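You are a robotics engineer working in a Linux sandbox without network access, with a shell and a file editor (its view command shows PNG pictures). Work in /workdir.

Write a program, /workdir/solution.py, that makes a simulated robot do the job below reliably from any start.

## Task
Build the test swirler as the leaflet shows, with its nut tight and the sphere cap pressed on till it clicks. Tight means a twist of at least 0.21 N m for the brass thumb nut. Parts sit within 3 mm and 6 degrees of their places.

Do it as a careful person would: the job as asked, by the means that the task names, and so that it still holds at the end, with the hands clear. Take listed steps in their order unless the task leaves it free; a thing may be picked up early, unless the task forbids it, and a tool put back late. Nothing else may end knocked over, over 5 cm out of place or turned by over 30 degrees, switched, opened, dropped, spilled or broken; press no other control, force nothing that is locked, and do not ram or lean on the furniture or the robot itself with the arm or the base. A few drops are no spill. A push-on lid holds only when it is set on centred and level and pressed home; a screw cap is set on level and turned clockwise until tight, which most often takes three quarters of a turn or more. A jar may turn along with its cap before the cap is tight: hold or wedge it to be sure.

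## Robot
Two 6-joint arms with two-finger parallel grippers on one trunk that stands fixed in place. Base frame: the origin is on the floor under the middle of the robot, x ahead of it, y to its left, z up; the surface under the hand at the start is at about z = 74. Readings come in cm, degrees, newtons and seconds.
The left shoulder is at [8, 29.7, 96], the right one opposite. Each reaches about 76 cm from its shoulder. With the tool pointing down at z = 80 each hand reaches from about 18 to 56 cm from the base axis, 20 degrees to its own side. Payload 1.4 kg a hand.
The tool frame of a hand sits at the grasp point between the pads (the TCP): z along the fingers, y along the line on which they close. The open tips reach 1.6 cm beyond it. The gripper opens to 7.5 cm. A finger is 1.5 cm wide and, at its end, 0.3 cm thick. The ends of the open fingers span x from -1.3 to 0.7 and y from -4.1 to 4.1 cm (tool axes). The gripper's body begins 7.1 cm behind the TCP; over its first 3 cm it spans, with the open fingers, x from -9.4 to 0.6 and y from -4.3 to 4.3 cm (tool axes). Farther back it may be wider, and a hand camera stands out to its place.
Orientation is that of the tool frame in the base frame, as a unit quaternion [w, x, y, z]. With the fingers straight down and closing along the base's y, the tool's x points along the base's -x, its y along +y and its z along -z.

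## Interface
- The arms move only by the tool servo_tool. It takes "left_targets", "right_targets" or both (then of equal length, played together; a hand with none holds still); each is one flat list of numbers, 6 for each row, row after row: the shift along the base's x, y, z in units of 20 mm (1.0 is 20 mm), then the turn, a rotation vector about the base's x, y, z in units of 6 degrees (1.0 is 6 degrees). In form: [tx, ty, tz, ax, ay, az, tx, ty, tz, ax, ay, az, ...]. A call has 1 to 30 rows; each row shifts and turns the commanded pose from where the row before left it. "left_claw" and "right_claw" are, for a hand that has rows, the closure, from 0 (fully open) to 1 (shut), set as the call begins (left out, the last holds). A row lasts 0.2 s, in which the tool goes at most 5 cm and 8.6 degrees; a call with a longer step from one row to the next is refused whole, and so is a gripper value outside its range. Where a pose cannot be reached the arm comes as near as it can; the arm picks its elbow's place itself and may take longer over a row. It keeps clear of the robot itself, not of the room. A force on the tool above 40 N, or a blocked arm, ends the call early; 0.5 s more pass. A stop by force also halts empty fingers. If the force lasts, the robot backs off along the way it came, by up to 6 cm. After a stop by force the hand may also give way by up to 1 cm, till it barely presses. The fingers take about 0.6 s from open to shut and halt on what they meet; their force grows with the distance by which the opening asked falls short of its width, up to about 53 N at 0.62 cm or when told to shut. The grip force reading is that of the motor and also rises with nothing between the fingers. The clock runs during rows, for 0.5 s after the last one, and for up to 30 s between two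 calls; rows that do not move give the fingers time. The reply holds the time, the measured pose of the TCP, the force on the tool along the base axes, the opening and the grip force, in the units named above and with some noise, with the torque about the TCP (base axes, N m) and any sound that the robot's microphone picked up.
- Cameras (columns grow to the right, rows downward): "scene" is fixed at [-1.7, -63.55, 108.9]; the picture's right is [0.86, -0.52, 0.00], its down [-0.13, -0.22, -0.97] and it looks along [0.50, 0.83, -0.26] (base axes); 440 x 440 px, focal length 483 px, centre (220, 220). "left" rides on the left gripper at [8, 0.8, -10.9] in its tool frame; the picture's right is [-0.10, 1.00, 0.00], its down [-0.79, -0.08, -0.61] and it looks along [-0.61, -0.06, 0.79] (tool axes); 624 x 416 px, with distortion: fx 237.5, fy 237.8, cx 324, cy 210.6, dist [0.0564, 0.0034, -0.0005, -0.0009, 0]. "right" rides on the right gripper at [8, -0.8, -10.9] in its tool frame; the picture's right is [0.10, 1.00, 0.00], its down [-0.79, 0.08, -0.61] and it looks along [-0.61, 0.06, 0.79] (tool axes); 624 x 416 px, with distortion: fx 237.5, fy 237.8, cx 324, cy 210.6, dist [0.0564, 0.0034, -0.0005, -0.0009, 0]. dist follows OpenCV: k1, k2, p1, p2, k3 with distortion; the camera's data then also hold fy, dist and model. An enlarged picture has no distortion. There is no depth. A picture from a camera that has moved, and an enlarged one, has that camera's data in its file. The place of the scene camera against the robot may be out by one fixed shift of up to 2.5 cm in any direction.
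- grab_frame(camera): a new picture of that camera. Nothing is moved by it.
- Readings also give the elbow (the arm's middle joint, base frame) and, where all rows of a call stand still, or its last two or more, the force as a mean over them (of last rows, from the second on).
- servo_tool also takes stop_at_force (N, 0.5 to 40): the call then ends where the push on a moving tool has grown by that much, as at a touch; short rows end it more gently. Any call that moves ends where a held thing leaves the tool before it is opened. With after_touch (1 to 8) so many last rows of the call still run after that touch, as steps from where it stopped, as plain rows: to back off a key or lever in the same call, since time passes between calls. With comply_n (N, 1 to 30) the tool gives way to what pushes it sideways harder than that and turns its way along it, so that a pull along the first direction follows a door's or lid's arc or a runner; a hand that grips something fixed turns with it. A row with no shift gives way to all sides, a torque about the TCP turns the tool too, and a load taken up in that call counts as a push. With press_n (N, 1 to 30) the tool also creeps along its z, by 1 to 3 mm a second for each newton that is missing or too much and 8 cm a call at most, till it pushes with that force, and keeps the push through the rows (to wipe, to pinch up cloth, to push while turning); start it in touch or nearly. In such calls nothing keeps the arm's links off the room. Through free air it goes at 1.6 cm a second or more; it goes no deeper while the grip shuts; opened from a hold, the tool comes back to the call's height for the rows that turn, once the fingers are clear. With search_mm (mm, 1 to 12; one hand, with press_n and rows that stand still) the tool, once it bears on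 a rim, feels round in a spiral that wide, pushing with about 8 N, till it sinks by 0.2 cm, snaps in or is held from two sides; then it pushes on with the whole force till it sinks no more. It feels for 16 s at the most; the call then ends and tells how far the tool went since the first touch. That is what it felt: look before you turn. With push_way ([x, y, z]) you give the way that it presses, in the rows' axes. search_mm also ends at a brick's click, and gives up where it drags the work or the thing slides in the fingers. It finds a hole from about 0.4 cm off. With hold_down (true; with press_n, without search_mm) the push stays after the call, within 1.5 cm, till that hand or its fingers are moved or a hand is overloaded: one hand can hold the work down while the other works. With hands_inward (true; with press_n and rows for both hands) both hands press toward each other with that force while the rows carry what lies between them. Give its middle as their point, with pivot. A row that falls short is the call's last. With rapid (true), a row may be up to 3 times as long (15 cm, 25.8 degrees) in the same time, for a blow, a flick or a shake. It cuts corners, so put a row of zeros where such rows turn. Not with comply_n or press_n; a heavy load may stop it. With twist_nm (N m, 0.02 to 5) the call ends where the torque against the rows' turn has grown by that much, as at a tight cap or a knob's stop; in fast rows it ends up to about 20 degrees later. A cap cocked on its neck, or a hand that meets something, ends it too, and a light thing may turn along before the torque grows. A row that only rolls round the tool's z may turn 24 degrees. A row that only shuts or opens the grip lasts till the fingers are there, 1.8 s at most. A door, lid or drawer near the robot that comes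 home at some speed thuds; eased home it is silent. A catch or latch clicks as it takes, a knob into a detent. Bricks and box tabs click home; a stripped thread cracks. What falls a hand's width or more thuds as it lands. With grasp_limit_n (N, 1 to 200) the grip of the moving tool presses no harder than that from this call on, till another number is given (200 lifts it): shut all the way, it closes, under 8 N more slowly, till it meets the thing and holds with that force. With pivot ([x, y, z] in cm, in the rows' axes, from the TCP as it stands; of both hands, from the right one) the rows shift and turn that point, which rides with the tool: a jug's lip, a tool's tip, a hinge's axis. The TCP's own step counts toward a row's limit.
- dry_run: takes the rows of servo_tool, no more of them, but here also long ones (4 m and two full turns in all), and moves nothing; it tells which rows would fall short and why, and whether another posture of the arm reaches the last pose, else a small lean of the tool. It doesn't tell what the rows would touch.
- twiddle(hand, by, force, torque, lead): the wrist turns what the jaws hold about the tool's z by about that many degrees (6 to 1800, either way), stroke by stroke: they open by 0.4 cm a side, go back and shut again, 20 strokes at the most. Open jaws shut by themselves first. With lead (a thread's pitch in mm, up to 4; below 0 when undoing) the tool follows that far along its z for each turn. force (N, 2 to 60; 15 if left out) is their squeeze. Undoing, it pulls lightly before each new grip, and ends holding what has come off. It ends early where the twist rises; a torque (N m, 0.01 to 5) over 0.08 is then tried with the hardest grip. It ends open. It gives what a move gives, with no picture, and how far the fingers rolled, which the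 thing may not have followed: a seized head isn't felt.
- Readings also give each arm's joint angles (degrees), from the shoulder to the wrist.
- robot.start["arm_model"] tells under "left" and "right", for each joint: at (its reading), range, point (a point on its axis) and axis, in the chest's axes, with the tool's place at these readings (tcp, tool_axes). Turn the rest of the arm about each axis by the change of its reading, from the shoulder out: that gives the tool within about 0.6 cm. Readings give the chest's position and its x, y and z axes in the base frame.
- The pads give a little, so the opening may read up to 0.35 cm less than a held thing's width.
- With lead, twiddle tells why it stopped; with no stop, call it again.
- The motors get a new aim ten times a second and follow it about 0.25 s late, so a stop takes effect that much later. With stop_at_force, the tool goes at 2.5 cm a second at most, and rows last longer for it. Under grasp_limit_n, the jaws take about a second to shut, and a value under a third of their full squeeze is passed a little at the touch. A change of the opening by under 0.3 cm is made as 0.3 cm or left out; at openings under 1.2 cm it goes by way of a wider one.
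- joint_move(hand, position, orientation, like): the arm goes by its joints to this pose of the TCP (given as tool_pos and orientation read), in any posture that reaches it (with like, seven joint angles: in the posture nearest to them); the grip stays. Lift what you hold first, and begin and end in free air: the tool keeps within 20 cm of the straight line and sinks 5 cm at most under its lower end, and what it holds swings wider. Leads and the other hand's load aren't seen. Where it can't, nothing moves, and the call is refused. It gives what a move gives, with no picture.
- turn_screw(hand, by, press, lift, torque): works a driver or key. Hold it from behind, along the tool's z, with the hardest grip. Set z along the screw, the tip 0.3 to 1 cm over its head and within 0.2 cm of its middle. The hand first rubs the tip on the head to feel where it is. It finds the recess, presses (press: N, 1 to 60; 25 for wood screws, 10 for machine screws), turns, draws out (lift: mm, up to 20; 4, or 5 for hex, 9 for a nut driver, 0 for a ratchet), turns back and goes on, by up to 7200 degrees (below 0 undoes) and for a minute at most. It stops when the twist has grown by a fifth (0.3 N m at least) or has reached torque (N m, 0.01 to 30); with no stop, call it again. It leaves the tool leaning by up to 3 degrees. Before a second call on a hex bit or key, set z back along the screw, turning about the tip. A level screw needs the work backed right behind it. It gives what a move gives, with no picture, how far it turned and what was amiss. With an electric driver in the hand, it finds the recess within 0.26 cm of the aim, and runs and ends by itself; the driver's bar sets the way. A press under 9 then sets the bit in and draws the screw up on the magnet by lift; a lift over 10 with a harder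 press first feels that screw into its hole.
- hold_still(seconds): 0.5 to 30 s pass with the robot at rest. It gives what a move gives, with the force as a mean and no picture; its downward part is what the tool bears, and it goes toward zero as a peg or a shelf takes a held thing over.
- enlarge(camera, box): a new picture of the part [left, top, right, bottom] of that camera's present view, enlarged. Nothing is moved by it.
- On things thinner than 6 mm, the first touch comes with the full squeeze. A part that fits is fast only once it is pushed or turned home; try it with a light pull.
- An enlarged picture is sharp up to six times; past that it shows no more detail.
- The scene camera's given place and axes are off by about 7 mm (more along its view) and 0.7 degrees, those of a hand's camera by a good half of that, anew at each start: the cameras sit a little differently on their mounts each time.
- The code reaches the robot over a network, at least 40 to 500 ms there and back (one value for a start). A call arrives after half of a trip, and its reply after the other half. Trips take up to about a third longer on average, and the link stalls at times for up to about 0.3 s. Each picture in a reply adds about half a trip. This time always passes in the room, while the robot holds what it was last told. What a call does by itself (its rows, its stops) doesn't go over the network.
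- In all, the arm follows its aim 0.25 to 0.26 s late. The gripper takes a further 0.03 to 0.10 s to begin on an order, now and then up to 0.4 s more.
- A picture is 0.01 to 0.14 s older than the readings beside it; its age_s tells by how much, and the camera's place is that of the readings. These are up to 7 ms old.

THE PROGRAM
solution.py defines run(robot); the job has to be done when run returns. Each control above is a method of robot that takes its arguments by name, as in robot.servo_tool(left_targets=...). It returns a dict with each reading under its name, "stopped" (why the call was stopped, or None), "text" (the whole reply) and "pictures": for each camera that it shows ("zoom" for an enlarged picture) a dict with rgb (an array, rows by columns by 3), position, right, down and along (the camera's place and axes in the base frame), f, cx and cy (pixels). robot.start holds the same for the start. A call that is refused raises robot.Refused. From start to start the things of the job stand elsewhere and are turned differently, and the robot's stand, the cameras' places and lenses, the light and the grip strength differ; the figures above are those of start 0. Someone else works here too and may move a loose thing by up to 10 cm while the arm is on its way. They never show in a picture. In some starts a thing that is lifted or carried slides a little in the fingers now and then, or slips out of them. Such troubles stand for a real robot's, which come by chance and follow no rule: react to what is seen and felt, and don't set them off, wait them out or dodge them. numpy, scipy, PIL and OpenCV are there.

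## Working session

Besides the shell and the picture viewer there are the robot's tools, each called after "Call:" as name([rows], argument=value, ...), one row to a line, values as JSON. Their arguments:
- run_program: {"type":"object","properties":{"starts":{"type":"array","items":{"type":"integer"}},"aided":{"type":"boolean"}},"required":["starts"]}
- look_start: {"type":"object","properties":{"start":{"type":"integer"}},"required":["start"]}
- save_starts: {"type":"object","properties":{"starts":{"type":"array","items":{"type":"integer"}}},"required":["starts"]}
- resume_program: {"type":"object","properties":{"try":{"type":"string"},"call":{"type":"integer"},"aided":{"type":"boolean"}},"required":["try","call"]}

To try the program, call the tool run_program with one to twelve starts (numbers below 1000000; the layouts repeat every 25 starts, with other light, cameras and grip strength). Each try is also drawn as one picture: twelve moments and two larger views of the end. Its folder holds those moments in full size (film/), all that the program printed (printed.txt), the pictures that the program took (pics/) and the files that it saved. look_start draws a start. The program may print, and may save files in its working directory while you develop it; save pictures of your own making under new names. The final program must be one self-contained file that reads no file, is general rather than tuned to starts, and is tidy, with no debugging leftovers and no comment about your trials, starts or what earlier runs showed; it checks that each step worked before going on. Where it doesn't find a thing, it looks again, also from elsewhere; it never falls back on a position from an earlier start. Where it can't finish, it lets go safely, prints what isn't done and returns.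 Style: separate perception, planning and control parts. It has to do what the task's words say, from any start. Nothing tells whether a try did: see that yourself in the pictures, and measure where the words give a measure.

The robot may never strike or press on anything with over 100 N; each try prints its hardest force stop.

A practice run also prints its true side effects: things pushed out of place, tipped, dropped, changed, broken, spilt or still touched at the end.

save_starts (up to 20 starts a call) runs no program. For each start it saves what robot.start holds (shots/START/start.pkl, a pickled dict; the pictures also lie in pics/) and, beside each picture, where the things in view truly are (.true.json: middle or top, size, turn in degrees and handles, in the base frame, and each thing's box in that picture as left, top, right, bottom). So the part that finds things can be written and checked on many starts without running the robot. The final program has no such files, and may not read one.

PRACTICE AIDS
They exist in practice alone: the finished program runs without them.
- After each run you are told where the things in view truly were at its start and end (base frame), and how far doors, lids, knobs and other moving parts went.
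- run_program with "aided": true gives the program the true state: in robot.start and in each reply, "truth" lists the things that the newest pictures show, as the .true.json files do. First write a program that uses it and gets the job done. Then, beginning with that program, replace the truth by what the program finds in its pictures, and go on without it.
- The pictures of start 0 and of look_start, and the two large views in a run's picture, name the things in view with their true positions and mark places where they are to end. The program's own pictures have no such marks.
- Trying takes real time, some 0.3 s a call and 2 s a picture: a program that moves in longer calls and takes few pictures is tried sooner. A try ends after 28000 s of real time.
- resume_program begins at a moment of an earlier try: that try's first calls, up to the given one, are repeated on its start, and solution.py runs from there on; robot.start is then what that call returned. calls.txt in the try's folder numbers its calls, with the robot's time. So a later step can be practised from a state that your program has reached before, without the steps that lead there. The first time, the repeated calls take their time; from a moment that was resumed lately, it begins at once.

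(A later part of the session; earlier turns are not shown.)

```bash
cd /workdir; cat src/a_geom.py src/b_kin.py src/c_shapes.py src/d_hand.py src/e_kit.py
```

```text
"""Builds the test swirler with two arms and their hand cameras.

Lengths are in cm and angles in degrees. A pose is a 4 x 4 matrix; a step is a
6-vector, a shift followed by a rotation vector.

Parts of this file: geometry, the robot's build, the kit's shapes, perception,
planning, control, and the job itself.
"""
import itertools
from collections import namedtuple
from functools import cached_property

import cv2
import numpy as np
from scipy.optimize import least_squares
from scipy.ndimage import gaussian_filter1d
from scipy.spatial import ConvexHull
from scipy.spatial.transform import Rotation

# =============================================================================
# Geometry
# =============================================================================

inv = np.linalg.inv
norm = np.linalg.norm
UP = np.array([0.0, 0.0, 1.0])


def pose(rotation=None, place=(0, 0, 0)):
    T = np.eye(4)
    T[:3, 3] = place
    if rotation is not None:
        T[:3, :3] = rotation
    return T


def shift(x=0.0, y=0.0, z=0.0):
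    return pose(None, (x, y, z))


def turn(x=0.0, y=0.0, z=0.0):
    return pose(cv2.Rodrigues(np.radians([x, y, z], dtype=float))[0])


def from_step(step):
    return shift(*step[:3]) @ turn(*step[3:6])


def to_step(T):
    return np.r_[T[:3, 3], Rotation.from_matrix(T[:3, :3]).as_rotvec(degrees=True)]


def apply(T, points):
    return np.asarray(points, float) @ T[:3, :3].T + T[:3, 3]


def unit(v):
    return v / (norm(v, axis=-1, keepdims=True) + 1e-12)


def wrap(angle, period=360.0):
    return (angle + period / 2) % period - period / 2


def heading(v):
    return np.degrees(np.arctan2(v[1], v[0]))


def lean(T):
    """Angle between a pose's z axis and the vertical."""
    return np.degrees(np.arccos(np.clip(T[2, 2], -1, 1)))


def difference(A, B):
    """Shift and turn, in the base axes, that take pose A to pose B."""
    return np.r_[B[:3, 3] - A[:3, 3], to_step(B @ inv(A))[3:]]


def moved(T, step):
    """Pose T shifted and turned about its own origin, in the base axes."""
    return pose(turn(*step[3:6])[:3, :3] @ T[:3, :3], T[:3, 3] + step[:3])


def between(A, B, share):
    return moved(A, difference(A, B) * share)


# =============================================================================
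# The robot's build
# =============================================================================

HANDS = ('left', 'right')
POINTING_DOWN = pose(np.diag([-1.0, 1.0, -1.0]))


class Chain:
    """Forward and inverse kinematics of one arm, from the model that the robot gives."""

    WEIGHTS = (0, 14, 10, 4.5, 4, 7)

    def __init__(self, model, chest):
        real = [i for i, axis in enumerate(model['axis']) if norm(axis) > 0.5]
        self.at = np.array(model['at'])[real]
        self.limits = np.array(model['range'])[real]
        self.points = np.array(model['point'])[real] + chest
        self.axes = unit(np.array(model['axis'])[real])
        u, _, v = np.linalg.svd(np.array(model['tool_axes']).T)
        self.tool = pose(u @ v, np.array(model['tcp']) + chest)
        base, shoulder, elbow, bend, side, roll = self.points
        wrist = roll + self.axes[5] * np.dot(side - roll, self.axes[5])
        self.base = base[:2]
        self.wrist = apply(inv(self.tool), wrist)
        self.shoulder = np.array([norm((shoulder - base)[:2]), shoulder[2]])
        self.links = norm(elbow - shoulder), norm(bend - elbow), norm(wrist - bend)
        across = np.cross(UP, unit((wrist - base) * [1, 1, 0]))
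        natural = [UP, across, across, across,
                   np.cross(unit(wrist - bend), across), self.tool[:3, 2]]
        self.signs = np.sign([np.dot(a, b) for a, b in zip(self.axes, natural)])
        self.zero = self.at - self.signs * self._angles(self.tool[None])[0]

    def _angles(self, tools):
        """Joint angles in a plain geometric convention; NaN beyond reach."""
        x, z = tools[:, :3, 0], tools[:, :3, 2]
        wrist = tools[:, :3, :3] @ self.wrist + tools[:, :3, 3]
        flat = wrist[:, :2] - self.base
        swing = np.arctan2(flat[:, 1], flat[:, 0])
        out = np.stack([np.cos(swing), np.sin(swing), 0 * swing], 1)
        across = np.cross(UP, out)
        sideways = np.arcsin(np.clip((z * across).sum(1), -1, 1))
        pitch = np.arctan2((z * out).sum(1), z[:, 2]) % (2 * np.pi)
        upper, fore, last = self.links
        r = norm(flat, axis=1) - self.shoulder[0] - last * np.sin(pitch)
        h = wrist[:, 2] - self.shoulder[1] - last * np.cos(pitch)
        cosine = (r * r + h * h - upper ** 2 - fore ** 2) / (2 * upper * fore)
        elbow = np.arccos(np.where(abs(cosine) <= 1, cosine, np.nan))
        shoulder = np.arctan2(r, h) - np.arctan2(fore * np.sin(elbow), upper + fore * np.cos(elbow))
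        rest = out * np.cos(pitch)[:, None] - UP * np.sin(pitch)[:, None]
        roll = np.arctan2((np.cross(rest, x) * z).sum(1), (rest * x).sum(1))
        return np.degrees(np.stack(
            [swing, shoulder, elbow, pitch - shoulder - elbow, sideways, roll], 1))

    def joints(self, tools):
        """Joint readings for one tool pose or a stack of them."""
        tools = np.asarray(tools)
        q = self.zero + self.signs * self._angles(tools.reshape(-1, 4, 4))
        return q.reshape(tools.shape[:-2] + (6,))

    def margin(self, q):
        """Degrees left to the nearest joint stop or to a stretched elbow."""
        room = np.minimum(q - self.limits[:, 0], self.limits[:, 1] - q).min(-1)
        bent = (q[..., 2] - self.zero[2]) * self.signs[2] - 20
        return np.nan_to_num(np.minimum(room, bent), nan=-90.0)

    def frames(self, q):
        """How each link has moved from the model's posture."""
        T, frames = np.eye(4), []
        for point, axis, angle in zip(self.points, self.axes, q - self.at):
            R = turn(*(axis * angle))[:3, :3]
            T = T @ pose(R, point - R @ point)
            frames.append(T)
        return frames

    def forward(self, q):
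        return self.frames(q)[-1] @ self.tool

    def loads(self, q):
        """The arm's own weight as a torque (N m) about each joint."""
        frames = self.frames(q)
        points = [apply(T, p) for T, p in zip(frames, self.points)] + [apply(frames[5], self.tool[:3, 3])]
        moment, weight, torques = np.zeros(3), 0.0, np.zeros(6)
        for i in range(5, 0, -1):
            weight += self.WEIGHTS[i]
            moment += self.WEIGHTS[i] * (points[i] + points[i + 1]) / 2
            axis = frames[i][:3, :3] @ self.axes[i]
            torques[i] = np.cross(moment - weight * points[i], -UP) @ axis / 100
        return torques


# =============================================================================
# Shapes: each tells its visible edges, what it hides, and how far points are from it
# =============================================================================

def segment(a, b, spacing):
    """Sample points along a straight edge, each with its direction."""
    a, b = np.asarray(a, float), np.asarray(b, float)
    count = max(1, int(norm(b - a) / spacing))
    share = (np.arange(count)[:, None] + 0.5) / count
    return np.hstack([a + share * (b - a), np.tile(unit(b - a), (count, 1))])


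def ring(radius, height, spacing):
    a = np.linspace(0, 2 * np.pi, max(12, int(2 * np.pi * radius / spacing)), endpoint=False)
    c, s = np.cos(a), np.sin(a)
    return np.stack([radius * c, radius * s, height + 0 * a, -s, c, 0 * a], 1)


def placed(T, samples):
    return np.hstack([apply(T, samples[:, :3]), samples[:, 3:] @ T[:3, :3].T])


class Turned:
    """A solid of revolution about z; its outline (radius, height) runs anticlockwise."""

    CELL, BORDER = 0.02, 3.0
    ALONG_RAY = np.r_[np.geomspace(0.06, 1, 10), np.arange(1.25, 18, 0.25)]

    def __init__(self, outline, unmarked=()):
        self.outline = np.array(outline, float)
        self.rims = [p for i, p in enumerate(self.outline) if p[0] > 0 and i not in unmarked]
        self.radius, self.height = self.outline.max(0)
        size = np.array([self.radius + self.BORDER, self.height + 2 * self.BORDER]) / self.CELL
        solid = np.zeros(size[::-1].astype(int), np.uint8)
        corners = (self.outline + [0, self.BORDER]) / self.CELL
        cv2.fillPoly(solid, [np.round(corners).astype(np.int32)], 1)
        self.field = self.CELL * (cv2.distanceTransform(1 - solid, cv2.DIST_L2, 5)
                                  - cv2.distanceTransform(solid, cv2.DIST_L2, 5))

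    def distance(self, points):
        rows, columns = self.field.shape
        r = np.hypot(points[..., 0], points[..., 1]) / self.CELL
        z = (points[..., 2] + self.BORDER) / self.CELL
        return self.field[np.clip(z + 0.5, 0, rows - 1).astype(int),
                          np.clip(r + 0.5, 0, columns - 1).astype(int)]

    def hides(self, eye, points):
        reach = np.minimum(self.ALONG_RAY, norm(eye - points, axis=1)[:, None])
        rays = points[:, None] + reach[..., None] * unit(eye - points)[:, None]
        return (self.distance(rays) < -1.5 * self.CELL).any(1)

    def edges(self, eye, spacing):
        found = [ring(r, z, spacing) for r, z in self.rims]
        away, towards = np.hypot(eye[0], eye[1]), np.arctan2(eye[1], eye[0])
        for (r0, z0), (r1, z1) in zip(self.outline, self.outline[1:]):
            if z1 - z0 < 0.25:
                continue
            cosine = (r0 + (r1 - r0) * (eye[2] - z0) / (z1 - z0)) / max(away, 1e-6)
            if abs(cosine) < 1:
                for a in towards + np.arccos(cosine) * np.array([-1, 1]):
                    c, s = np.cos(a), np.sin(a)
                    found.append(segment([r0 * c, r0 * s, z0], [r1 * c, r1 * s, z1], spacing))
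        found = np.vstack(found)
        return found[~self.hides(eye, found[:, :3])]

    def surface(self, spacing=1.0):
        """Points spread over the surface, for clearance checks."""
        return np.vstack([ring(r, z, spacing)[:, :3]
                          for a, b in zip(self.outline, self.outline[1:])
                          for r, z in np.linspace(a, b, 1 + int(norm(b - a) / spacing), False)])


class Ball:
    def __init__(self, radius):
        self.radius = radius

    def distance(self, points):
        return norm(points, axis=-1) - self.radius

    def hides(self, eye, points):
        rays = unit(eye - points)
        nearest = np.maximum(-(points * rays).sum(1), 0)[:, None] * rays + points
        return self.distance(nearest) < -0.02

    def edges(self, eye, spacing):
        sine = self.radius / norm(eye)
        facing = turn(z=heading(eye)) @ turn(y=np.degrees(np.arccos(unit(eye)[2])))
        return placed(facing, ring(self.radius * np.sqrt(1 - sine ** 2), self.radius * sine, spacing))

    def surface(self, spacing=1.0):
        return np.vstack([ring(self.radius * np.cos(a), self.radius * np.sin(a), spacing)[:, :3]
                          for a in np.radians(np.arange(-90, 91, 30))])


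class Hull:
    """The convex hull of some corners."""

    def __init__(self, corners):
        self.corners = np.array(corners, float)
        hull = ConvexHull(self.corners)
        self.planes, self.triangles = hull.equations, hull.simplices
        self.creases = [(sorted(set(hull.simplices[i]) & set(hull.simplices[j])), [i, j])
                        for i, others in enumerate(hull.neighbors) for j in others
                        if i < j and self.planes[i, :3] @ self.planes[j, :3] < 0.99]
        self.faces = np.unique(self.planes.round(5), axis=0)

    def distance(self, points):
        return (points @ self.faces[:, :3].T + self.faces[:, 3]).max(-1)

    def hides(self, eye, points):
        start = points @ self.faces[:, :3].T + self.faces[:, 3] + 0.02
        rate = (eye - points) @ self.faces[:, :3].T + 1e-9
        enter = np.where(rate < 0, -start / rate, 0).max(1)
        leave = np.where(rate > 0, -start / rate, 1).min(1)
        return np.maximum(enter, 0) < np.minimum(leave, 1)

    def edges(self, eye, spacing):
        facing = self.planes[:, :3] @ eye + self.planes[:, 3] > 0
        return np.vstack([segment(*self.corners[ends], spacing) for ends, faces in self.creases
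                          if facing[faces].any() and norm(np.subtract(*self.corners[ends])) > 0.2])

    def surface(self, spacing=1.0):
        points = []
        for a, b, c in self.corners[self.triangles]:
            n = int(np.ceil(max(norm(b - a), norm(c - a), norm(c - b)) / spacing))
            points += [a + (i * (b - a) + j * (c - a)) / n
                       for i in range(n + 1) for j in range(n + 1 - i)]
        points = np.vstack([self.corners, points])
        return points[np.unique(np.round(points / spacing), axis=0, return_index=True)[1]]


def box(xs, ys, zs):
    return Hull(list(itertools.product(xs, ys, zs)))


def bevelled_box(length, width, height, bevel):
    half = np.array([length, width, height]) / 2
    return Hull([(half - bevel * (1 - keep)) * signs + [0, 0, half[2]]
                 for keep in np.eye(3) for signs in itertools.product((-1, 1), repeat=3)])


class Group:
    """Several shapes that keep their places against each other."""

    def __init__(self, members):
        self.members = [(shape, T, inv(T)) for shape, T in members]

    def distance(self, points):
        return np.min([s.distance(apply(back, points)) for s, _, back in self.members], 0)

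    def hides(self, eye, points):
        hidden = np.zeros(len(points), bool)
        for shape, _, back in self.members:
            hidden |= shape.hides(apply(back, eye), apply(back, points))
        return hidden

    def edges(self, eye, spacing):
        found = np.vstack([placed(T, s.edges(apply(back, eye), spacing))
                           for s, T, back in self.members])
        return found[~self.hides(eye, found[:, :3])]

    def surface(self, spacing=1.0):
        return np.vstack([apply(T, s.surface(spacing)) for s, T, _ in self.members])


class Slots:
    """The mouths of chamfered slots, given by their poses in the face that holds them."""

    def __init__(self, poses, length, width, bevel):
        self.poses, self.half, self.bevel = poses, np.array([length, width]) / 2, bevel

    def edges(self, eye, spacing):
        found = []
        for T in self.poses:
            seen_from = apply(inv(T), eye)
            for axis, sign in itertools.product((0, 1), (-1, 1)):
                out, along = np.eye(3)[axis] * sign, np.eye(3)[1 - axis] * self.half[1 - axis]
                lips = [out * (self.half[axis] + self.bevel)]
                if self.bevel and (seen_from - lips[0]) @ (UP - out) > 0:
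                    lips.append(out * self.half[axis] - UP * self.bevel)
                found += [placed(T, segment(p - along, p + along, spacing)) for p in lips]
        return np.vstack(found)


class Drilled(Group):
    """A body with slots; the edges down in the slots lie inside the plain body."""

    def __init__(self, body, slots):
        super().__init__([(body, np.eye(4))])
        self.body, self.slots = body, slots

    def hides(self, eye, points):
        return self.body.hides(eye, points + unit(eye - points) * 0.3)

    def edges(self, eye, spacing):
        mouths = self.slots.edges(eye, spacing)
        return np.vstack([self.body.edges(eye, spacing), mouths[~self.hides(eye, mouths[:, :3])]])


class Lines:
    """Straight edges, given as pairs of ends, that are always in view."""

    def __init__(self, lines):
        self.lines = lines

    def edges(self, eye, spacing):
        return np.vstack([segment(a, b, spacing) for a, b in self.lines])


# =============================================================================
# The hand's shape, in the tool frame
# =============================================================================

FULL_GAP = 7.5
FINGER_SECTIONS = (  # height z, back edge x, thickness at the front and at the back
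    (1.62, -0.56, 0.25, 0.25), (-1.1, -2.8, 0.73, 0.5), (-2.8, -4.75, 1.40, 0.9),
    (-4.25, -6.6, 2.00, 1.6), (-5.05, -9.5, 2.40, 2.4), (-6.5, -9.5, 2.40, 2.4))
FINGER_FRONT = 0.7
FINGER = [Hull([corner for z, back, front_thickness, back_thickness in pair
                for corner in ((FINGER_FRONT, 0, z), (FINGER_FRONT, front_thickness, z),
                               (back, 0, z), (back, back_thickness, z))])
          for pair in zip(FINGER_SECTIONS, FINGER_SECTIONS[1:])]
PALM = box((-9.4, 0.6), (-4.4, 4.4), (-10.1, -6.4))
WRIST_AND_CAMERA = (box((-8.0, -0.8), (-3.6, 3.6), (-20.0, -10.1)),
                    box((-1.0, 7.6), (-1.5, 1.5), (-13.6, -11.8)),
                    box((7.6, 10.6), (-2.4, 2.4), (-13.6, -10.5)))
FINGER_POINTS = np.vstack([FINGER[0].surface(0.5)] + [part.surface() for part in FINGER[1:]])
PALM_POINTS = np.vstack([part.surface(1.3) for part in (PALM, *WRIST_AND_CAMERA)])
HAND_MARGINS = np.r_[np.tile(np.interp(FINGER_POINTS[:, 2], (-4, 0), (0.4, 0)), 2),
                     np.full(len(PALM_POINTS), 0.7)]
MIRROR = np.diag([1.0, -1.0, 1.0, 1.0])


def hand_shape(gap):
    """The parts of the hand that stand in its own camera's view."""
    fingers = [(part, side @ shift(y=gap / 2)) for part in FINGER for side in (np.eye(4), MIRROR)]
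    return Group(fingers + [(PALM, np.eye(4))])


def hand_points(gap):
    finger = FINGER_POINTS + [0, gap / 2, 0]
    return np.vstack([finger, apply(MIRROR, finger), PALM_POINTS])


def finger_edges(gap):
    """The edges of the fingers that stand out in their own hand's camera."""
    lines = np.array([[(0.714, 0.26, 1.44), (0.70, 0.727, -1.16)],
                      [(0.70, 0.727, -1.16), (0.68, 2.32, -4.96)],
                      [(0.615, 0.10, 1.64), (0.615, 0.24, 1.64)],
                      [(-2.673, 0.07, -0.944), (-4.70, 0.264, -2.73)]]) + [0, gap / 2, 0]
    return Lines(np.vstack([lines, apply(MIRROR, lines)]))


# =============================================================================
# The kit: each part's shape, how it can be held, and where it belongs on the plate
# =============================================================================

TABLE = 74.0
PAD = 1.0  # a part is held this far beyond the TCP, near the fingertips
TILTS = (0, 15, -15, 25, -25, 35, 42, 48)
SPINS = [turn(z=a) for a in range(0, 360, 15)]

Grip = namedtuple('Grip', 'pose width cost')  # pose: the tool's, in the part's frame


class Kind:
    """What all parts of one sort share. A part's frame lies in the middle of its foot."""

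    def __init__(self, name, colour, shape, holds=(), seats=(), travel=0.0,
                 spins=SPINS, reversible=False, tilts=TILTS):
        """holds: (width, height, turn about z, cost). travel: the guided way into the seat."""
        self.name, self.colour, self.shape = name, colour, shape
        self.seats, self.travel, self.spins = seats, travel, spins
        self.points = shape.surface()
        self.height = self.points[:, 2].max()
        self.radius = norm(self.points[:, :2], axis=1).max()
        self.middle = UP * self.height / 2
        self.reach = norm(self.points - self.middle, axis=1).max()
        flip = shift(z=self.height) @ turn(y=180)
        self.symmetries = np.array(spins + [S @ flip for S in spins if reversible])
        self.grips = []
        for (width, height, spin, cost), tilt in itertools.product(holds, tilts):
            held = shift(z=height) @ turn(z=spin) @ turn(y=-tilt) @ POINTING_DOWN @ shift(z=-PAD)
            if (shape.distance(apply(held, hand_points(width + 0.4))) - HAND_MARGINS).min() > 0.08:
                self.grips.append(Grip(held, width, cost))


def bored(outside, bore, recess=(), bevel=0.085):
    """A turned part with a chamfered hole right through it, and maybe a recess underneath."""
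    foot, top = (recess[-1][1] if recess else 0), outside[-1][1]
    return Turned([*outside, (bore + bevel, top), (bore, top - bevel),
                   (bore, foot + bevel), (bore + bevel, foot), *recess[::-1], outside[0]])


def shoulder(radius, height, bevel=0.06):
    return (radius, height - bevel), (radius - bevel, height)


PLATE_TOP, ROD_TOP, SLOT_DEPTH = 1.4, 13.56, 1.0
SLOTS = [turn(z=40 * k) @ shift(4.705, 0, PLATE_TOP) @ turn(z=30) for k in range(9)]
RACK_SLOTS = [shift(x, 3.8 * k, PLATE_TOP) for x in (-3.4, 3.4) for k in range(-2, 3)][:9]
SUNK = shift(z=-SLOT_DEPTH)

PLATE = Kind(
    'back plate', 'dark',
    Drilled(Turned([(0, 0), (7, 0), *shoulder(7, PLATE_TOP, 0.05), (0.4, PLATE_TOP),
                    *shoulder(0.4, ROD_TOP, 0.1), (0, ROD_TOP)], unmarked=(4,)),
            Slots(SLOTS, 3.655, 0.55, 0.1)),
    holds=[(0.8, 8.8, 0, 0), (0.8, 10.5, 0, 0.3)])
RACK = Kind(
    'rack', 'blue',
    Drilled(box((-6.73, 6.73), (-9.43, 9.43), (0, PLATE_TOP)), Slots(RACK_SLOTS, 3.92, 0.8, 0)))
HUB = Kind(
    'hub', 'red',
    bored([(2.2, 0), *shoulder(2.2, 0.4), (1.5, 0.4), *shoulder(1.5, 1), (1, 1), *shoulder(1, 5.4)], 0.435),
    holds=[(2.0, 4.7, 0, 0), (2.0, 5.2, 0, 0.5), (2.0, 4.0, 0, 0)],
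    seats=[shift(z=PLATE_TOP)], travel=ROD_TOP - PLATE_TOP)
VANE = Kind(
    'vane', 'light', bevelled_box(3.6, 0.5, 4.2, 0.085),
    holds=[(width, height, spin, cost) for width, spin in ((0.5, 0), (3.6, 90))
           for height, cost in ((2.8, 0), (3.5, 0.4))],
    seats=[slot @ SUNK for slot in SLOTS], travel=SLOT_DEPTH,
    spins=[turn(), turn(z=180)], reversible=True)
SHROUD = Kind(
    'shroud', 'light',
    bored([(6.85, 0), (6.85, 0.64), *shoulder(6.85, 0.98), (2.6, 0.98), *shoulder(2.6, 4)], 2.085,
          recess=[(6.5, 0), (6.5, 0.6)]),
    holds=[(5.2, 2.4, 0, 0), (5.2, 3.2, 0, 0.3)], seats=[shift(z=4.0)], travel=ROD_TOP - 4.0)
PLUG = Kind(
    'neck plug', 'blue',
    bored([(2, 0), (2, 0.65), (2.6, 0.65), *shoulder(2.6, 1.09), (1.1, 1.09), *shoulder(1.1, 2.3)], 0.45),
    holds=[(2.2, 1.9, 0, 0), (2.2, 2.15, 0, 0.3)], seats=[shift(z=7.35)], travel=ROD_TOP - 7.35)
COLLAR = Kind(
    'collar', 'black', bored([(1.04, 0), (1.1, 0.06), *shoulder(1.1, 0.8)], 0.435),
    holds=[(2.2, 0.77, 0, 0), (2.2, 1.0, 0, 0.3)], seats=[shift(z=9.65)], travel=ROD_TOP - 9.65,
    reversible=True)
NUT = Kind(
    'nut', 'brass', bored([(0.8, 0), (0.8, 0.39), (1.43, 0.39), (1.43, 1.5)], 0.425),
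    holds=[(2.95, 0.95, 0, 0), (2.95, 1.2, 0, 0.3)], seats=[shift(z=ROD_TOP - 0.1)], travel=0.1)
CAP = Kind(
    'sphere cap', 'light',
    Group([(Turned([(0.505, 0), (0.84, 0), (0.9, 0.06), (0.9, 0.9), *shoulder(0.9, 1.18), (0, 1.18),
                    (0, 0.9), (0.42, 0.9), (0.42, 0.085)]), np.eye(4)), (Ball(1.0), shift(z=2.2))]),
    holds=[(2.0, 2.2, 0, 0), (1.8, 0.65, 0, 0)], seats=[shift(z=ROD_TOP - 0.9)], travel=0.9,
    tilts=(0, 45, 55, 65, 75, -55, -65))


class Thing:
    """One part, and where it is believed to be: on the table, or in a host that carries it."""

    def __init__(self, kind, place, host=None):
        self.kind = kind
        self.put(place, host)

    def put(self, place, host=None):
        self.host, self.local = host, place if host is None else inv(host.pose) @ place

    @property
    def pose(self):
        return self.local if self.host is None else self.host.pose @ self.local

    @property
    def middle(self):
        return apply(self.pose, self.kind.middle)
```

```bash
cd /workdir; cat src/f_fit.py src/g_calib.py src/i_eyes.py
```

```text
# =============================================================================
# Perception: pictures, and fitting a known shape to their edges
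# =============================================================================

class Picture:
    """One picture with its lens and the pose that its camera is believed to have."""

    def __init__(self, data, camera, read=None):
        """read: the tool's pose as the motors gave it."""
        self.rgb, self.camera, self.read = data['rgb'], camera, read
        self.size = np.array(self.rgb.shape[1::-1])
        self.focal = np.array([data['f'], data.get('fy', data['f'])])
        self.centre = np.array([data['cx'], data['cy']]) - 0.5
        self.dist = np.array(data.get('dist', np.zeros(5)), float)

    @cached_property
    def slopes(self):
        tone = cv2.GaussianBlur(np.log(self.rgb.astype(np.float32) + 20), (0, 0), 0.7)
        return [cv2.Sobel(tone, cv2.CV_32F, *d, scale=1 / 8) for d in ((1, 0), (0, 1))]

    @cached_property
    def noise(self):
        return max(float(np.median(np.sqrt((self.slopes[0] ** 2).mean(2)))), 1e-3)

    def pixels(self, points):
        """Where points of the base frame show."""
        p = apply(inv(self.camera), points)
        depth = np.maximum(p[..., 2], 0.1)
        x, y = p[..., 0] / depth, p[..., 1] / depth
        k1, k2, p1, p2, k3 = self.dist
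        r2 = x * x + y * y
        grow = 1 + r2 * (k1 + r2 * (k2 + r2 * k3))
        return self.centre + self.focal * np.stack(
            [x * grow + 2 * p1 * x * y + p2 * (r2 + 2 * x * x),
             y * grow + p1 * (r2 + 2 * y * y) + 2 * p2 * x * y], -1)

    def shows(self, pixels, border=4):
        return ((pixels > border) & (pixels < self.size - 1 - border)).all(-1)

    def frame_round(self, points):
        """A box of the picture's proportions that holds the points."""
        pixels = np.clip(self.pixels(points), 0, self.size)
        low, high = pixels.min(0), pixels.max(0)
        size = self.size * np.clip(((high - low) / self.size).max(), 1 / 5, 0.7)
        corner = np.clip((low + high - size) / 2, 0, self.size - size)
        return [int(v) for v in (*corner, *(corner + size))]

    def scale(self, point):
        """Pixels per cm at a point."""
        return self.focal[0] / max(apply(inv(self.camera), point)[2], 3.0)

    def edges_across(self, pixels, normals, offsets):
        """Strength (0 to 1) and exact offset of the edges met along each normal."""
        along = normals[:, ::-1] * [1, -1]
        slope = 0
        for side in (-3, -1.5, 0, 1.5, 3):
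            spots = pixels[:, None] + side * along[:, None] + offsets[:, None] * normals[:, None]
            for k in (0, 1):
                taken = cv2.remap(self.slopes[k], spots.astype(np.float32), None, cv2.INTER_CUBIC)
                slope = slope + taken * normals[:, k, None, None] / 5
        slope = np.sqrt((slope ** 2).mean(2))
        before, after = np.roll(slope, 1, 1), np.roll(slope, -1, 1)
        peak = (slope > before) & (slope >= after) & (slope > 1.5 * self.noise)
        peak[:, [0, -1]] = False
        bend = np.where(peak, before - 2 * slope + after, -1)
        exact = offsets + (offsets[1] - offsets[0]) * (before - after) / (2 * bend)
        return peak * slope ** 2 / (slope ** 2 + (3.5 * self.noise) ** 2), exact

    def best_shift(self, pixels, normals, reach):
        """The shift in the picture, up to reach, that lays most samples on like-running edges."""
        gx, gy = self.slopes
        xx, xy, yy = (gx * gx).mean(2), (gx * gy).mean(2), (gy * gy).mean(2)
        runs = np.dstack([xx - yy, 2 * xy]) / (xx + yy + (5 * self.noise) ** 2)[..., None]
        runs = cv2.GaussianBlur(runs, (0, 0), 2.0)
        few = slice(None, None, 1 + len(pixels) // 400)
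        nx, ny = normals[few].T
        steps = np.arange(-reach, reach + 1, 2.0 + reach // 60)
        shifts = np.array(list(itertools.product(steps, steps)))
        spots = (shifts[:, None] + pixels[few]).astype(np.float32)
        score = (cv2.remap(runs, spots, None, cv2.INTER_NEAREST)
                 * np.stack([nx * nx - ny * ny, 2 * nx * ny], 1)).sum((1, 2))
        return shifts[np.argmax(score * (1 - 0.15 * (shifts ** 2).sum(1) / reach ** 2))]


class Fit:
    """A shape's pose as fitted to pictures, and the share of its edges that were found."""

    GRID = 0.25

    def __init__(self, pictures, shape, guess, doubt, covers=None):
        """doubt: how far off the guess may be along and about its own axes (one sigma)."""
        self.pictures, self.shape, self.guess, self.covers = pictures, shape, guess, covers
        self.doubt = np.maximum(np.array(doubt, float), 1e-3)
        self.step, self.support, self.count = np.zeros(6), 0.0, 0
        self.information = np.zeros((6, 6))
        self.random = np.random.default_rng(0)
        loose = max(p.scale(guess[:3, 3]) for p in pictures) * self.doubt[:3].max()
        if loose > 3 and len(pictures) == 1:
            self._jump(min(2.5 * loose, 90))
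        for width, tries in ((4, 1), (2.5, 12), (1.3, 40), (0.8, 60), (0.7, 1)):
            if width <= max(2.5, loose):
                self._settle(width, tries)

    @property
    def pose(self):
        return self.guess @ from_step(self.step)

    def _samples(self, picture):
        """Visible edge samples: their pixels, normals, and pixel motion per unit of step."""
        T = self.pose
        eye = picture.camera[:3, 3]
        local = self.shape.edges(apply(inv(T), eye), 5 / picture.scale(T[:3, 3]))
        samples = placed(T, local)
        pixels = picture.pixels(samples[:, :3])
        keep = picture.shows(pixels)
        if self.covers is not None and keep.any():
            keep[keep] = ~self.covers.hides(eye, samples[keep, :3])
        local, samples, pixels = local[keep], samples[keep], pixels[keep]
        along = unit(picture.pixels(samples[:, :3] + 0.01 * samples[:, 3:]) - pixels)
        motion = [picture.pixels(apply(self.guess @ from_step(self.step + d), local[:, :3])) - pixels
                  for d in 1e-3 * np.eye(6)]
        return pixels, along[:, ::-1] * [1, -1], np.stack(motion, -1) / 1e-3

    def _jump(self, reach):
        picture = self.pictures[0]
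        pixels, normals, motion = self._samples(picture)
        if len(pixels) >= 10:
            wanted = np.tile(picture.best_shift(pixels, normals, reach), len(pixels))
            J = motion.reshape(-1, 6)
            noise = len(pixels) * 1.0
            self.step += np.linalg.solve(J.T @ J / noise + np.diag(self.doubt ** -2),
                                         J.T @ wanted / noise)

    def _settle(self, width, tries):
        """Pulls the samples to the edges within about width pixels, from several beginnings."""
        reach = np.ceil(3 * width + (6 if tries > 1 else 1))
        offsets = np.arange(-reach, reach + 0.01, self.GRID)
        found = []
        for picture in self.pictures:
            pixels, normals, motion = self._samples(picture)
            if len(pixels):
                found.append((np.einsum('nk,nkj->nj', normals, motion),
                              *picture.edges_across(pixels, normals, offsets)))
        if sum(len(f[0]) for f in found) < 10:
            self.support, self.count = 0.0, 0
            return
        J, strength, exact = (np.vstack(column) for column in zip(*found))
        sigma = width / self.GRID
        near, pull = (gaussian_filter1d(a, sigma, axis=1, mode='constant') * sigma * 2.507
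                      for a in (strength, strength * exact))
        pull /= near + 1e-9
        rows, variance = np.arange(len(J)), 6 * width ** 2
        prior = np.diag(self.doubt ** -2)

        def columns(steps):
            return np.clip(np.round((steps @ J.T + reach) / self.GRID), 0, len(offsets) - 1).astype(int)

        scatter = np.linalg.cholesky(inv(6 * J.T @ J / len(J) / 2.5 ** 2 + prior))
        steps = self.random.normal(size=(tries, 6)) @ scatter.T
        steps[0] = 0
        for _ in range(10):
            at = columns(steps)
            weight = near[rows, at] / (near[rows, at] + 0.25) / variance
            stiffness = (weight[:, None] * J.T) @ J
            push = (weight * pull[rows, at]) @ J - prior @ self.step
            steps = np.linalg.solve(stiffness + prior, push[..., None])[..., 0]
        hits = np.minimum(near[rows, columns(steps)], 1)
        best = np.argmax(hits.sum(1) - 3 * (((self.step + steps) / self.doubt) ** 2).sum(1))
        self.step = self.step + steps[best]
        self.information, self.support, self.count = stiffness[best], hits[best].mean(), len(J)


# =============================================================================
# Perception: where the hands and their cameras truly are
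# =============================================================================

def carried_over(T):
    """Turns a small step in the frame of pose T into the same step in T's parent frame."""
    R = T[:3, :3]
    lever = np.cross(np.eye(3), T[:3, 3]) * np.pi / 180
    return np.block([[R, lever @ R], [np.zeros((3, 3)), R]])


class Calibration:
    """A Kalman filter for the arms' joint offsets and sag and the cameras' mounts.

    It learns from pictures of the fingers and of the back plate, whose place it also tracks.
    """

    ARM_DOUBT = [2.0] * 6 + [0, 0.05, 0.1, 0.15, 0.25, 0] + [0.5] * 3 + [0.7] * 3
    PLATE = slice(36, 39)
    UNMODELLED = np.diag(np.repeat([0.06, 0.12], 3) ** 2)

    def __init__(self, chains, mounts):
        self.chains, self.mounts = chains, mounts
        self.state = np.zeros(39)
        self.spread = np.diag(np.square(self.ARM_DOUBT * 2 + [0] * 3))

    def _terms(self, hand, state):
        state = self.state if state is None else state
        return state[:36].reshape(2, 3, 6)[HANDS.index(hand)]

    def mount(self, hand, state=None):
        return self.mounts[hand] @ from_step(self._terms(hand, state)[2])

    def tool(self, hand, read, state=None):
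        """The true pose of a tool that is read at the given pose."""
        chain, (offsets, sag, _) = self.chains[hand], self._terms(hand, state)
        q = chain.joints(read)
        return chain.forward(q + offsets + sag * chain.loads(q))

    def reading(self, hand, tool):
        """The pose that is read when the tool truly has the given one."""
        chain, (offsets, sag, _) = self.chains[hand], self._terms(hand, None)
        q = chain.joints(tool) - offsets
        return chain.forward(q - sag * chain.loads(q))

    def joints(self, hand, tools):
        """The joint readings, sag aside, for a stack of true poses."""
        return self.chains[hand].joints(tools) - self._terms(hand, None)[0]

    def camera(self, hand, read, state=None):
        return self.tool(hand, read, state) @ self.mount(hand, state)

    def plate(self, state=None):
        x, y, yaw = (self.state if state is None else state)[self.PLATE]
        return shift(x, y, TABLE) @ turn(z=yaw)

    def put_plate(self, T):
        """Forgets where the plate was; it is now near the given pose."""
        self.state[self.PLATE] = T[0, 3], T[1, 3], heading(T[:3, 0])
        self.spread[self.PLATE, :] = self.spread[:, self.PLATE] = 0
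        self.spread[self.PLATE, self.PLATE] = np.diag(np.square([5.0, 5.0, 20.0]))

    def learn_fingers(self, hand, seen, information):
        """seen: the tool's pose in the camera's frame."""
        return self._update(lambda state: inv(self.mount(hand, state)), seen, information)

    def learn_plate(self, hand, read, seen, information):
        """seen: the plate's pose in the camera's frame."""
        return self._update(lambda state: inv(self.camera(hand, read, state)) @ self.plate(state),
                            seen, information)

    def _update(self, expected, seen, information):
        """Takes the sighting in, unless it is too far from what was expected."""
        from_camera = carried_over(inv(seen))
        noise = inv(information + 1e-4 * np.eye(6)) + from_camera @ self.UNMODELLED @ from_camera.T
        state = self.state
        for _ in range(2):
            miss = [to_step(inv(expected(state + d)) @ seen)
                    for d in np.vstack([np.zeros(39), 1e-3 * np.eye(39)])]
            H = (miss[0] - np.array(miss[1:])).T / 1e-3
            innovation = miss[0] + H @ (state - self.state)
            weight = inv(H @ self.spread @ H.T + noise)
            gain = self.spread @ H.T @ weight
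            state = self.state + gain @ innovation
        self.surprise = innovation @ weight @ innovation
        if self.surprise > 50:
            return False
        self.state, self.spread = state, self.spread - gain @ H @ self.spread
        return True


# =============================================================================
# Perception: measuring things from close by
# =============================================================================

class Eyes:
    GOOD = 0.45  # the share of a shape's edges that has to be found

    def __init__(self, world, calibration):
        self.world, self.calibration = world, calibration

    def close_up(self, arm, thing, slack):
        points = apply(thing.pose, thing.kind.points)
        return arm.picture(points + unit(points - thing.middle) * slack)

    def fit(self, arm, picture, thing, frame, doubt, turns=((0, 0, 0),)):
        """Fits a thing with all that it carries; doubt and turns count in the given frame."""
        own = [thing] + self.world.carried_by(thing)
        shape = Group([(part.kind.shape, inv(frame) @ part.pose) for part in own])
        covers = Group([(hand_shape(arm.gap), arm.pose)] + [
            (other.kind.shape, other.pose) for other in self.world.things if other not in own
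            and norm(other.middle - thing.middle) < other.kind.reach + thing.kind.reach + 5])
        best = max((Fit([picture], shape, frame @ turn(*angles), doubt, covers) for angles in turns),
                   key=lambda fit: fit.support)
        best.motion = best.pose @ inv(frame)
        return best

    def standing(self, arm, thing, focus=None):
        """Measures a thing on the table that is about where it was; None if it isn't."""
        picture = self.close_up(arm, focus or thing, 1.5 if focus is None else 3.5)
        frame = shift(*thing.pose[:3, 3])
        fit = self.fit(arm, picture, thing, frame, (0.6, 0.6, 0.2, 0.4, 0.4, 2))
        if fit.support < self.GOOD:
            return None
        seen = fit.motion @ thing.pose
        thing.put(frame @ shift(*fit.step[:2]) @ turn(z=fit.step[5]) @ inv(frame) @ thing.pose)
        return seen

    def held(self, arm, thing):
        """Measures how a thing sits in the fingers; False if it isn't seen there."""
        picture = self.close_up(arm, thing, 0.8)
        fit = self.fit(arm, picture, thing, arm.pose @ shift(z=PAD), (0.25, 0.1, 0.25, 1, 3, 2))
        if fit.support < self.GOOD:
            return False
        thing.put(fit.motion @ thing.pose, arm)
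        return True
```

```bash
cd /workdir; cat src/k_plan.py src/m_control.py src/n_job.py
```

```text
# =============================================================================
# Planning: clearance, routes, and how to take a part from one place to another
# =============================================================================

def straight(A, B, stride=2.0):
    """Poses along the straight line from A to B, without A."""
    step = difference(A, B)
    count = int(np.ceil(max(norm(step[:3]) / stride, norm(step[3:]) / 7, 1e-6)))
    return [moved(A, step * k / count) for k in range(1, count + 1)]


def raised(T, height):
    return shift(z=height) @ T


class World:
    """The things on the table, as obstacles."""

    FAR = 3.0

    def __init__(self):
        self.things = []

    def all(self, kind):
        return [thing for thing in self.things if thing.kind is kind]

    def carried_by(self, host):
        """All that goes where the host goes."""
        direct = [thing for thing in self.things if thing.host is host]
        return direct + [other for thing in direct for other in self.carried_by(thing)]

    def distance(self, points, without=()):
        """From each point to the nearest thing, up to FAR."""
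        flat = points.reshape(-1, 3)
        low, high = flat.min(0), flat.max(0)
        nearest = np.full(len(flat), self.FAR)
        for thing in self.things:
            if thing in without:
                continue
            middle, reach = thing.middle, thing.kind.reach + self.FAR
            if norm(np.clip(middle, low, high) - middle) < reach:
                near = np.flatnonzero(((flat - middle) ** 2).sum(1) < reach ** 2)
                found = thing.kind.shape.distance(apply(inv(thing.pose), flat[near]))
                nearest[near] = np.minimum(nearest[near], found)
        return nearest.reshape(points.shape[:-1])

    def clearance(self, tools, points, margins=0.0, without=()):
        """For each tool pose: the room between its points and the things, and the table."""
        tools = np.asarray(tools)
        spread = points @ tools[:, :3, :3].transpose(0, 2, 1) + tools[:, None, :3, 3]
        return ((self.distance(spread, without) - margins).min(1),
                (spread[..., 2] - TABLE - margins).min(1))


Transfer = namedtuple('Transfer', 'cost hand thing grip symmetry')
Target = namedtuple('Target', 'host places travel')  # places: in the host's frame


def places_of(target, kind):
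    """All poses in which a part of this kind fills the target, in its host's frame."""
    return np.array([place @ S for place in target.places for S in kind.symmetries])


def frame_of(target):
    return np.eye(4) if target.host is None else target.host.pose


class Planner:
    JOINT_ROOM = 3.0
    APPROACH = 3.5  # the hand comes straight down from this high
    HOVER = 1.5  # a part is lined up this high over the mouth of its seat
    OPENING, LETTING_GO = 1.4, 0.8  # the gap beyond a part's width

    def __init__(self, world, calibration):
        self.world, self.calibration = world, calibration
        self.random = np.random.default_rng(0)

    def joint_room(self, hand, tools):
        return self.calibration.chains[hand].margin(self.calibration.joints(hand, tools))

    def posture_costs(self, hand, tools, rise):
        """How awkward each tool pose is; infinite if it, or the way up from it, is out of reach."""
        room = np.minimum(self.joint_room(hand, tools), self.joint_room(hand, raised(tools, rise)))
        roll = np.nan_to_num(self.calibration.joints(hand, tools)[:, 5])
        cost = (np.degrees(np.arccos(np.clip(-tools[:, 2, 2], -1, 1))) / 50 + 3 * abs(tools[:, 2, 1])
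                + np.maximum(15 - room, 0) / 12 + abs(roll) / 300)
        return np.where(room > self.JOINT_ROOM, cost, np.inf)

    def best_pose(self, hand, tools, rise, gap, without):
        """The cost and index of the best of some tool poses, to be left straight upward."""
        costs, best = self.posture_costs(hand, tools, rise), (np.inf, None)
        heights = np.linspace(0, rise, 2 + int(rise / 3))
        for i in np.argsort(costs):
            if costs[i] >= best[0]:
                break
            things, table = self.world.clearance([raised(tools[i], h) for h in heights],
                                                 hand_points(gap), HAND_MARGINS, without)
            if min(things.min(), table.min()) > 0.08:
                best = min(best, (costs[i] + 1.5 * max(0, 1 - things.min()) ** 2, i), key=lambda b: b[0])
        return best

    def placing(self, hand, thing, grip, target):
        """The cost of the best place in the target for a part held so, and that place."""
        places = places_of(target, thing.kind)
        cost, i = self.best_pose(hand, frame_of(target) @ places @ grip.pose, target.travel + self.HOVER,
                                 grip.width + self.LETTING_GO, [thing] + self.world.carried_by(thing))
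        return cost, None if i is None else places[i]

    def transfer(self, things, target, hands=HANDS):
        """The best way to take one of the things into the target in one grip; None if there is none."""
        kind, options = things[0].kind, []
        places = frame_of(target) @ places_of(target, kind)
        for hand, grip in itertools.product(hands, kind.grips):
            fixed = grip.cost + 0.5 * hands.index(hand)
            placing = self.posture_costs(hand, places @ grip.pose, target.travel + self.HOVER).min()
            for thing in things:
                tools = thing.pose @ kind.symmetries @ grip.pose
                least = fixed + placing + self.posture_costs(hand, tools, self.APPROACH).min()
                options.append((least, fixed, hand, thing, grip, tools))
        best, placings = Transfer(np.inf, None, None, None, None), {}
        for least, fixed, hand, thing, grip, tools in sorted(options, key=lambda option: option[0]):
            if least >= best.cost:
                break
            key = hand, id(grip)
            if key not in placings:
                placings[key] = self.placing(hand, thing, grip, target)[0]
            if fixed + placings[key] < best.cost:
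                cost, i = self.best_pose(hand, tools, self.APPROACH, grip.width + self.OPENING,
                                         [thing] + self.world.carried_by(thing))
                if fixed + placings[key] + cost < best.cost:
                    best = Transfer(fixed + placings[key] + cost, hand, thing, grip, kind.symmetries[i])
        return None if best.hand is None else best

    def sweep(self, hand, A, B):
        """Poses on the way from A to B with all joints turning evenly, without A."""
        chain = self.calibration.chains[hand]
        q0, q1 = chain.joints(A), chain.joints(B)
        fine = [chain.forward(q) for q in np.linspace(q0, q1, 5)]
        steps = np.array([difference(a, b) for a, b in zip(fine, fine[1:])])
        count = int(np.ceil(4 * max(norm(steps[:, :3], axis=1).max() / 2.5,
                                    norm(steps[:, 3:], axis=1).max() / 7, 1e-6)))
        return [chain.forward(q) for q in np.linspace(q0, q1, count + 1)[1:-1]] + [B]

    def lifted(self, hand, T, height):
        """T brought up to a height, and drawn in toward the arm's base as far as that needs."""
        T = raised(T, max(height - T[2, 3], 0))
        inward = np.r_[unit(self.calibration.chains[hand].base - T[:2, 3]), 0]
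        for back in range(0, 16):
            drawn = shift(*(back * inward)) @ T
            if self.joint_room(hand, drawn) > 1:
                return drawn
        return None

    def route(self, hand, start, goal, points, margins, without=()):
        """A free way between two poses, as low as the things allow; None if there is none."""
        def room(tools):
            return np.minimum(*self.world.clearance(tools, points, margins, without))

        ends = room([start, goal])

        def way(corners):
            if any(T is None for T in corners):
                return None
            tools = [T for A, B in zip(corners, corners[1:]) if norm(difference(A, B)) > 1e-3
                     for T in self.sweep(hand, A, B)] or [goal]
            fine = np.array([T for A, B in zip([start] + tools, tools) for T in (between(A, B, 0.5), B)])
            away = np.stack([norm(fine[:, :3, 3] - T[:3, 3], axis=1) for T in (start, goal)], 1)
            needed = np.minimum((ends - 0.2 + 0.1 * away).min(1), 1.5)
            return tools if (room(fine) >= needed).all() else None

        low = max(start[2, 3], goal[2, 3])
        for height in low + np.array([0, 2, 4, 7, 10, 13, 16]):
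            found = way([start, self.lifted(hand, start, height), self.lifted(hand, goal, height), goal])
            if found:
                return found
        for _ in range(60):
            height = low + self.random.uniform(0, 14)
            detour = moved(between(start, goal, self.random.uniform()),
                           self.random.normal(size=6) * [8, 8, 0, 8, 8, 30])
            found = way([start, *(self.lifted(hand, T, height) for T in (start, detour, goal)), goal])
            if found:
                return found
        return None


def aimed(eye, target, facing):
    """A tool pose whose camera, at eye, sees the target clear of the fingers."""
    z = unit(np.subtract(target, eye))
    y = unit(np.cross(z, turn(z=facing)[:3, :3] @ [-1, 0, 0]))
    return pose(np.stack([np.cross(y, z), y, z], 1), eye) @ turn(y=16) @ shift(-8, 0, 10.9)


# =============================================================================
# Control: one arm, moved in true poses
# =============================================================================

def pose_read(readings, hand):
    w, x, y, z = readings[hand + '_orientation']
    return pose(Rotation.from_quat([x, y, z, w]).as_matrix(), readings[hand + '_tool_pos'])


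def camera_read(data):
    u, _, v = np.linalg.svd(np.stack([data['right'], data['down'], data['along']], 1))
    return pose(u @ v, data['position'])


class Arm:
    ROW_UNITS = np.array([2, 2, 2, 6, 6, 6])

    def __init__(self, robot, hand, calibration):
        self.robot, self.hand, self.calibration = robot, hand, calibration
        self.reply = robot.start

    @property
    def pose(self):
        """The tool's true pose."""
        return self.calibration.tool(self.hand, pose_read(self.reply, self.hand))

    @property
    def gap(self):
        return self.reply[self.hand + '_finger_gap']

    def call(self, name, **arguments):
        self.reply = getattr(self.robot, name)(**arguments)
        return self.reply

    def follow(self, tools, rest=0, gap=None, **options):
        """Runs through the poses, a row each. Tells whether it got to the end."""
        reads = [pose_read(self.reply, self.hand)] + [self.calibration.reading(self.hand, T) for T in tools]
        rows = [difference(A, B) / self.ROW_UNITS for A, B in zip(reads, reads[1:])] + [np.zeros(6)] * rest
        if gap is not None:
            options[self.hand + '_claw'] = float(np.clip(1 - gap / FULL_GAP, 0, 1))
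        for first in range(0, len(rows), 30):
            options[self.hand + '_targets'] = np.ravel(rows[first:first + 30]).tolist()
            if self.call('servo_tool', **options)['stopped']:
                return False
        return True

    def glide(self, goal, stride=2.0, **options):
        return self.follow(straight(self.pose, goal, stride), **options)

    def settle(self, goal, tolerance=0.04):
        """Works off the joints' lag."""
        for _ in range(4):
            miss = difference(self.pose, goal)
            if norm(miss[:3]) < tolerance and norm(miss[3:]) < 8 * tolerance:
                return
            self.glide(goal, 1.0)

    def open(self, gap):
        self.follow([], rest=3, gap=gap)

    def shut(self, force=200):
        self.follow([], rest=6, gap=0, grasp_limit_n=force)

    def picture(self, points=None):
        """A picture from this hand's camera: whole, or enlarged round some points."""
        if points is None:
            data = self.robot.grab_frame(camera=self.hand)['pictures'][self.hand]
        else:
            whole = Picture(self.robot.start['pictures'][self.hand], self.pose @ self.calibration.mount(self.hand))
            data = self.robot.enlarge(camera=self.hand, box=whole.frame_round(points))['pictures']['zoom']
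        read = camera_read(data) @ inv(self.calibration.mounts[self.hand])
        return Picture(data, self.calibration.camera(self.hand, read), read)


# =============================================================================
# Control: taking parts and putting them down
# =============================================================================

class Trouble(Exception):
    pass


class Handler:
    def __init__(self, arms, world, planner, eyes):
        self.arms, self.world, self.planner, self.eyes = arms, world, planner, eyes

    def travel(self, arm, goal):
        load = self.world.carried_by(arm)
        points = np.vstack([hand_points(arm.gap)]
                           + [apply(inv(arm.pose) @ thing.pose, thing.kind.points) for thing in load])
        margins = np.r_[HAND_MARGINS, np.zeros(len(points) - len(HAND_MARGINS))]
        way = self.planner.route(arm.hand, arm.pose, goal, points, margins, load)
        if way is None:
            raise Trouble('no free way')
        if not arm.follow(way):
            raise Trouble(arm.reply['stopped'])

    def park(self, arm):
        home = shift(25, self.planner.calibration.chains[arm.hand].base[1], 98) @ POINTING_DOWN
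        if norm(difference(arm.pose, home)[:3]) > 3:
            self.travel(arm, home)

    def arm(self, hand):
        """An arm to work with; the other one gets out of its way."""
        self.park(self.arms[HANDS[1 - HANDS.index(hand)]])
        return self.arms[hand]

    def take(self, transfer):
        arm, thing, grip = self.arm(transfer.hand), transfer.thing, transfer.grip
        thing.put(thing.pose @ transfer.symmetry, thing.host)
        arm.open(grip.width + Planner.OPENING)
        self.travel(arm, raised(thing.pose @ grip.pose, Planner.APPROACH))
        base = thing.host or thing
        seen = self.eyes.standing(arm, base, thing.host and thing)
        if seen is None:
            raise Trouble('not seen')
        goal = seen @ inv(base.pose) @ thing.pose @ grip.pose
        arm.glide(raised(goal, 2.5))
        if not arm.glide(goal, 0.5, stop_at_force=12):
            raise Trouble('touch')
        arm.settle(goal)
        arm.shut()
        note('shut', thing.kind.name, arm.gap, grip.width, difference(goal, arm.pose))
        if abs(arm.gap - grip.width + 0.15) > 0.35:
            raise Trouble('missed')
        thing.put(arm.pose @ inv(grip.pose), arm)
        arm.glide(raised(arm.pose, Planner.APPROACH), 0.7)
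        return arm

    def put(self, arm, thing, target):
        grip = Grip(inv(thing.local), arm.gap, 0)
        cost, place = self.planner.placing(arm.hand, thing, grip, target)
        if place is None:
            raise Trouble('no place')
        hover = target.travel + Planner.HOVER + (3 if thing.kind is VANE else 0)
        self.travel(arm, raised(frame_of(target) @ place @ grip.pose, hover))
        note('held', self.eyes.held(arm, thing))
        frame = np.eye(4) if target.host is None else self.eyes.standing(arm, target.host)
        if frame is None:
            note('host not seen')
            frame = target.host.pose
        goal = frame @ place @ inv(thing.local)
        arm.glide(raised(goal, target.travel + 0.4), 1.0)
        arm.settle(raised(goal, target.travel + 0.3))
        note('mouth', difference(goal, arm.pose), arm.reply[arm.hand + '_ft_force'])
        done = arm.glide(raised(goal, -0.2), 0.4, stop_at_force=10)
        note('down', done, difference(goal, arm.pose), arm.reply[arm.hand + '_ft_force'])
        return frame_of(target) @ place

    def release(self, arm, thing, place, host):
        arm.open(arm.gap + Planner.LETTING_GO + 0.2)
        thing.put(place, host)
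        arm.glide(raised(arm.pose, Planner.APPROACH), 1.0)
```

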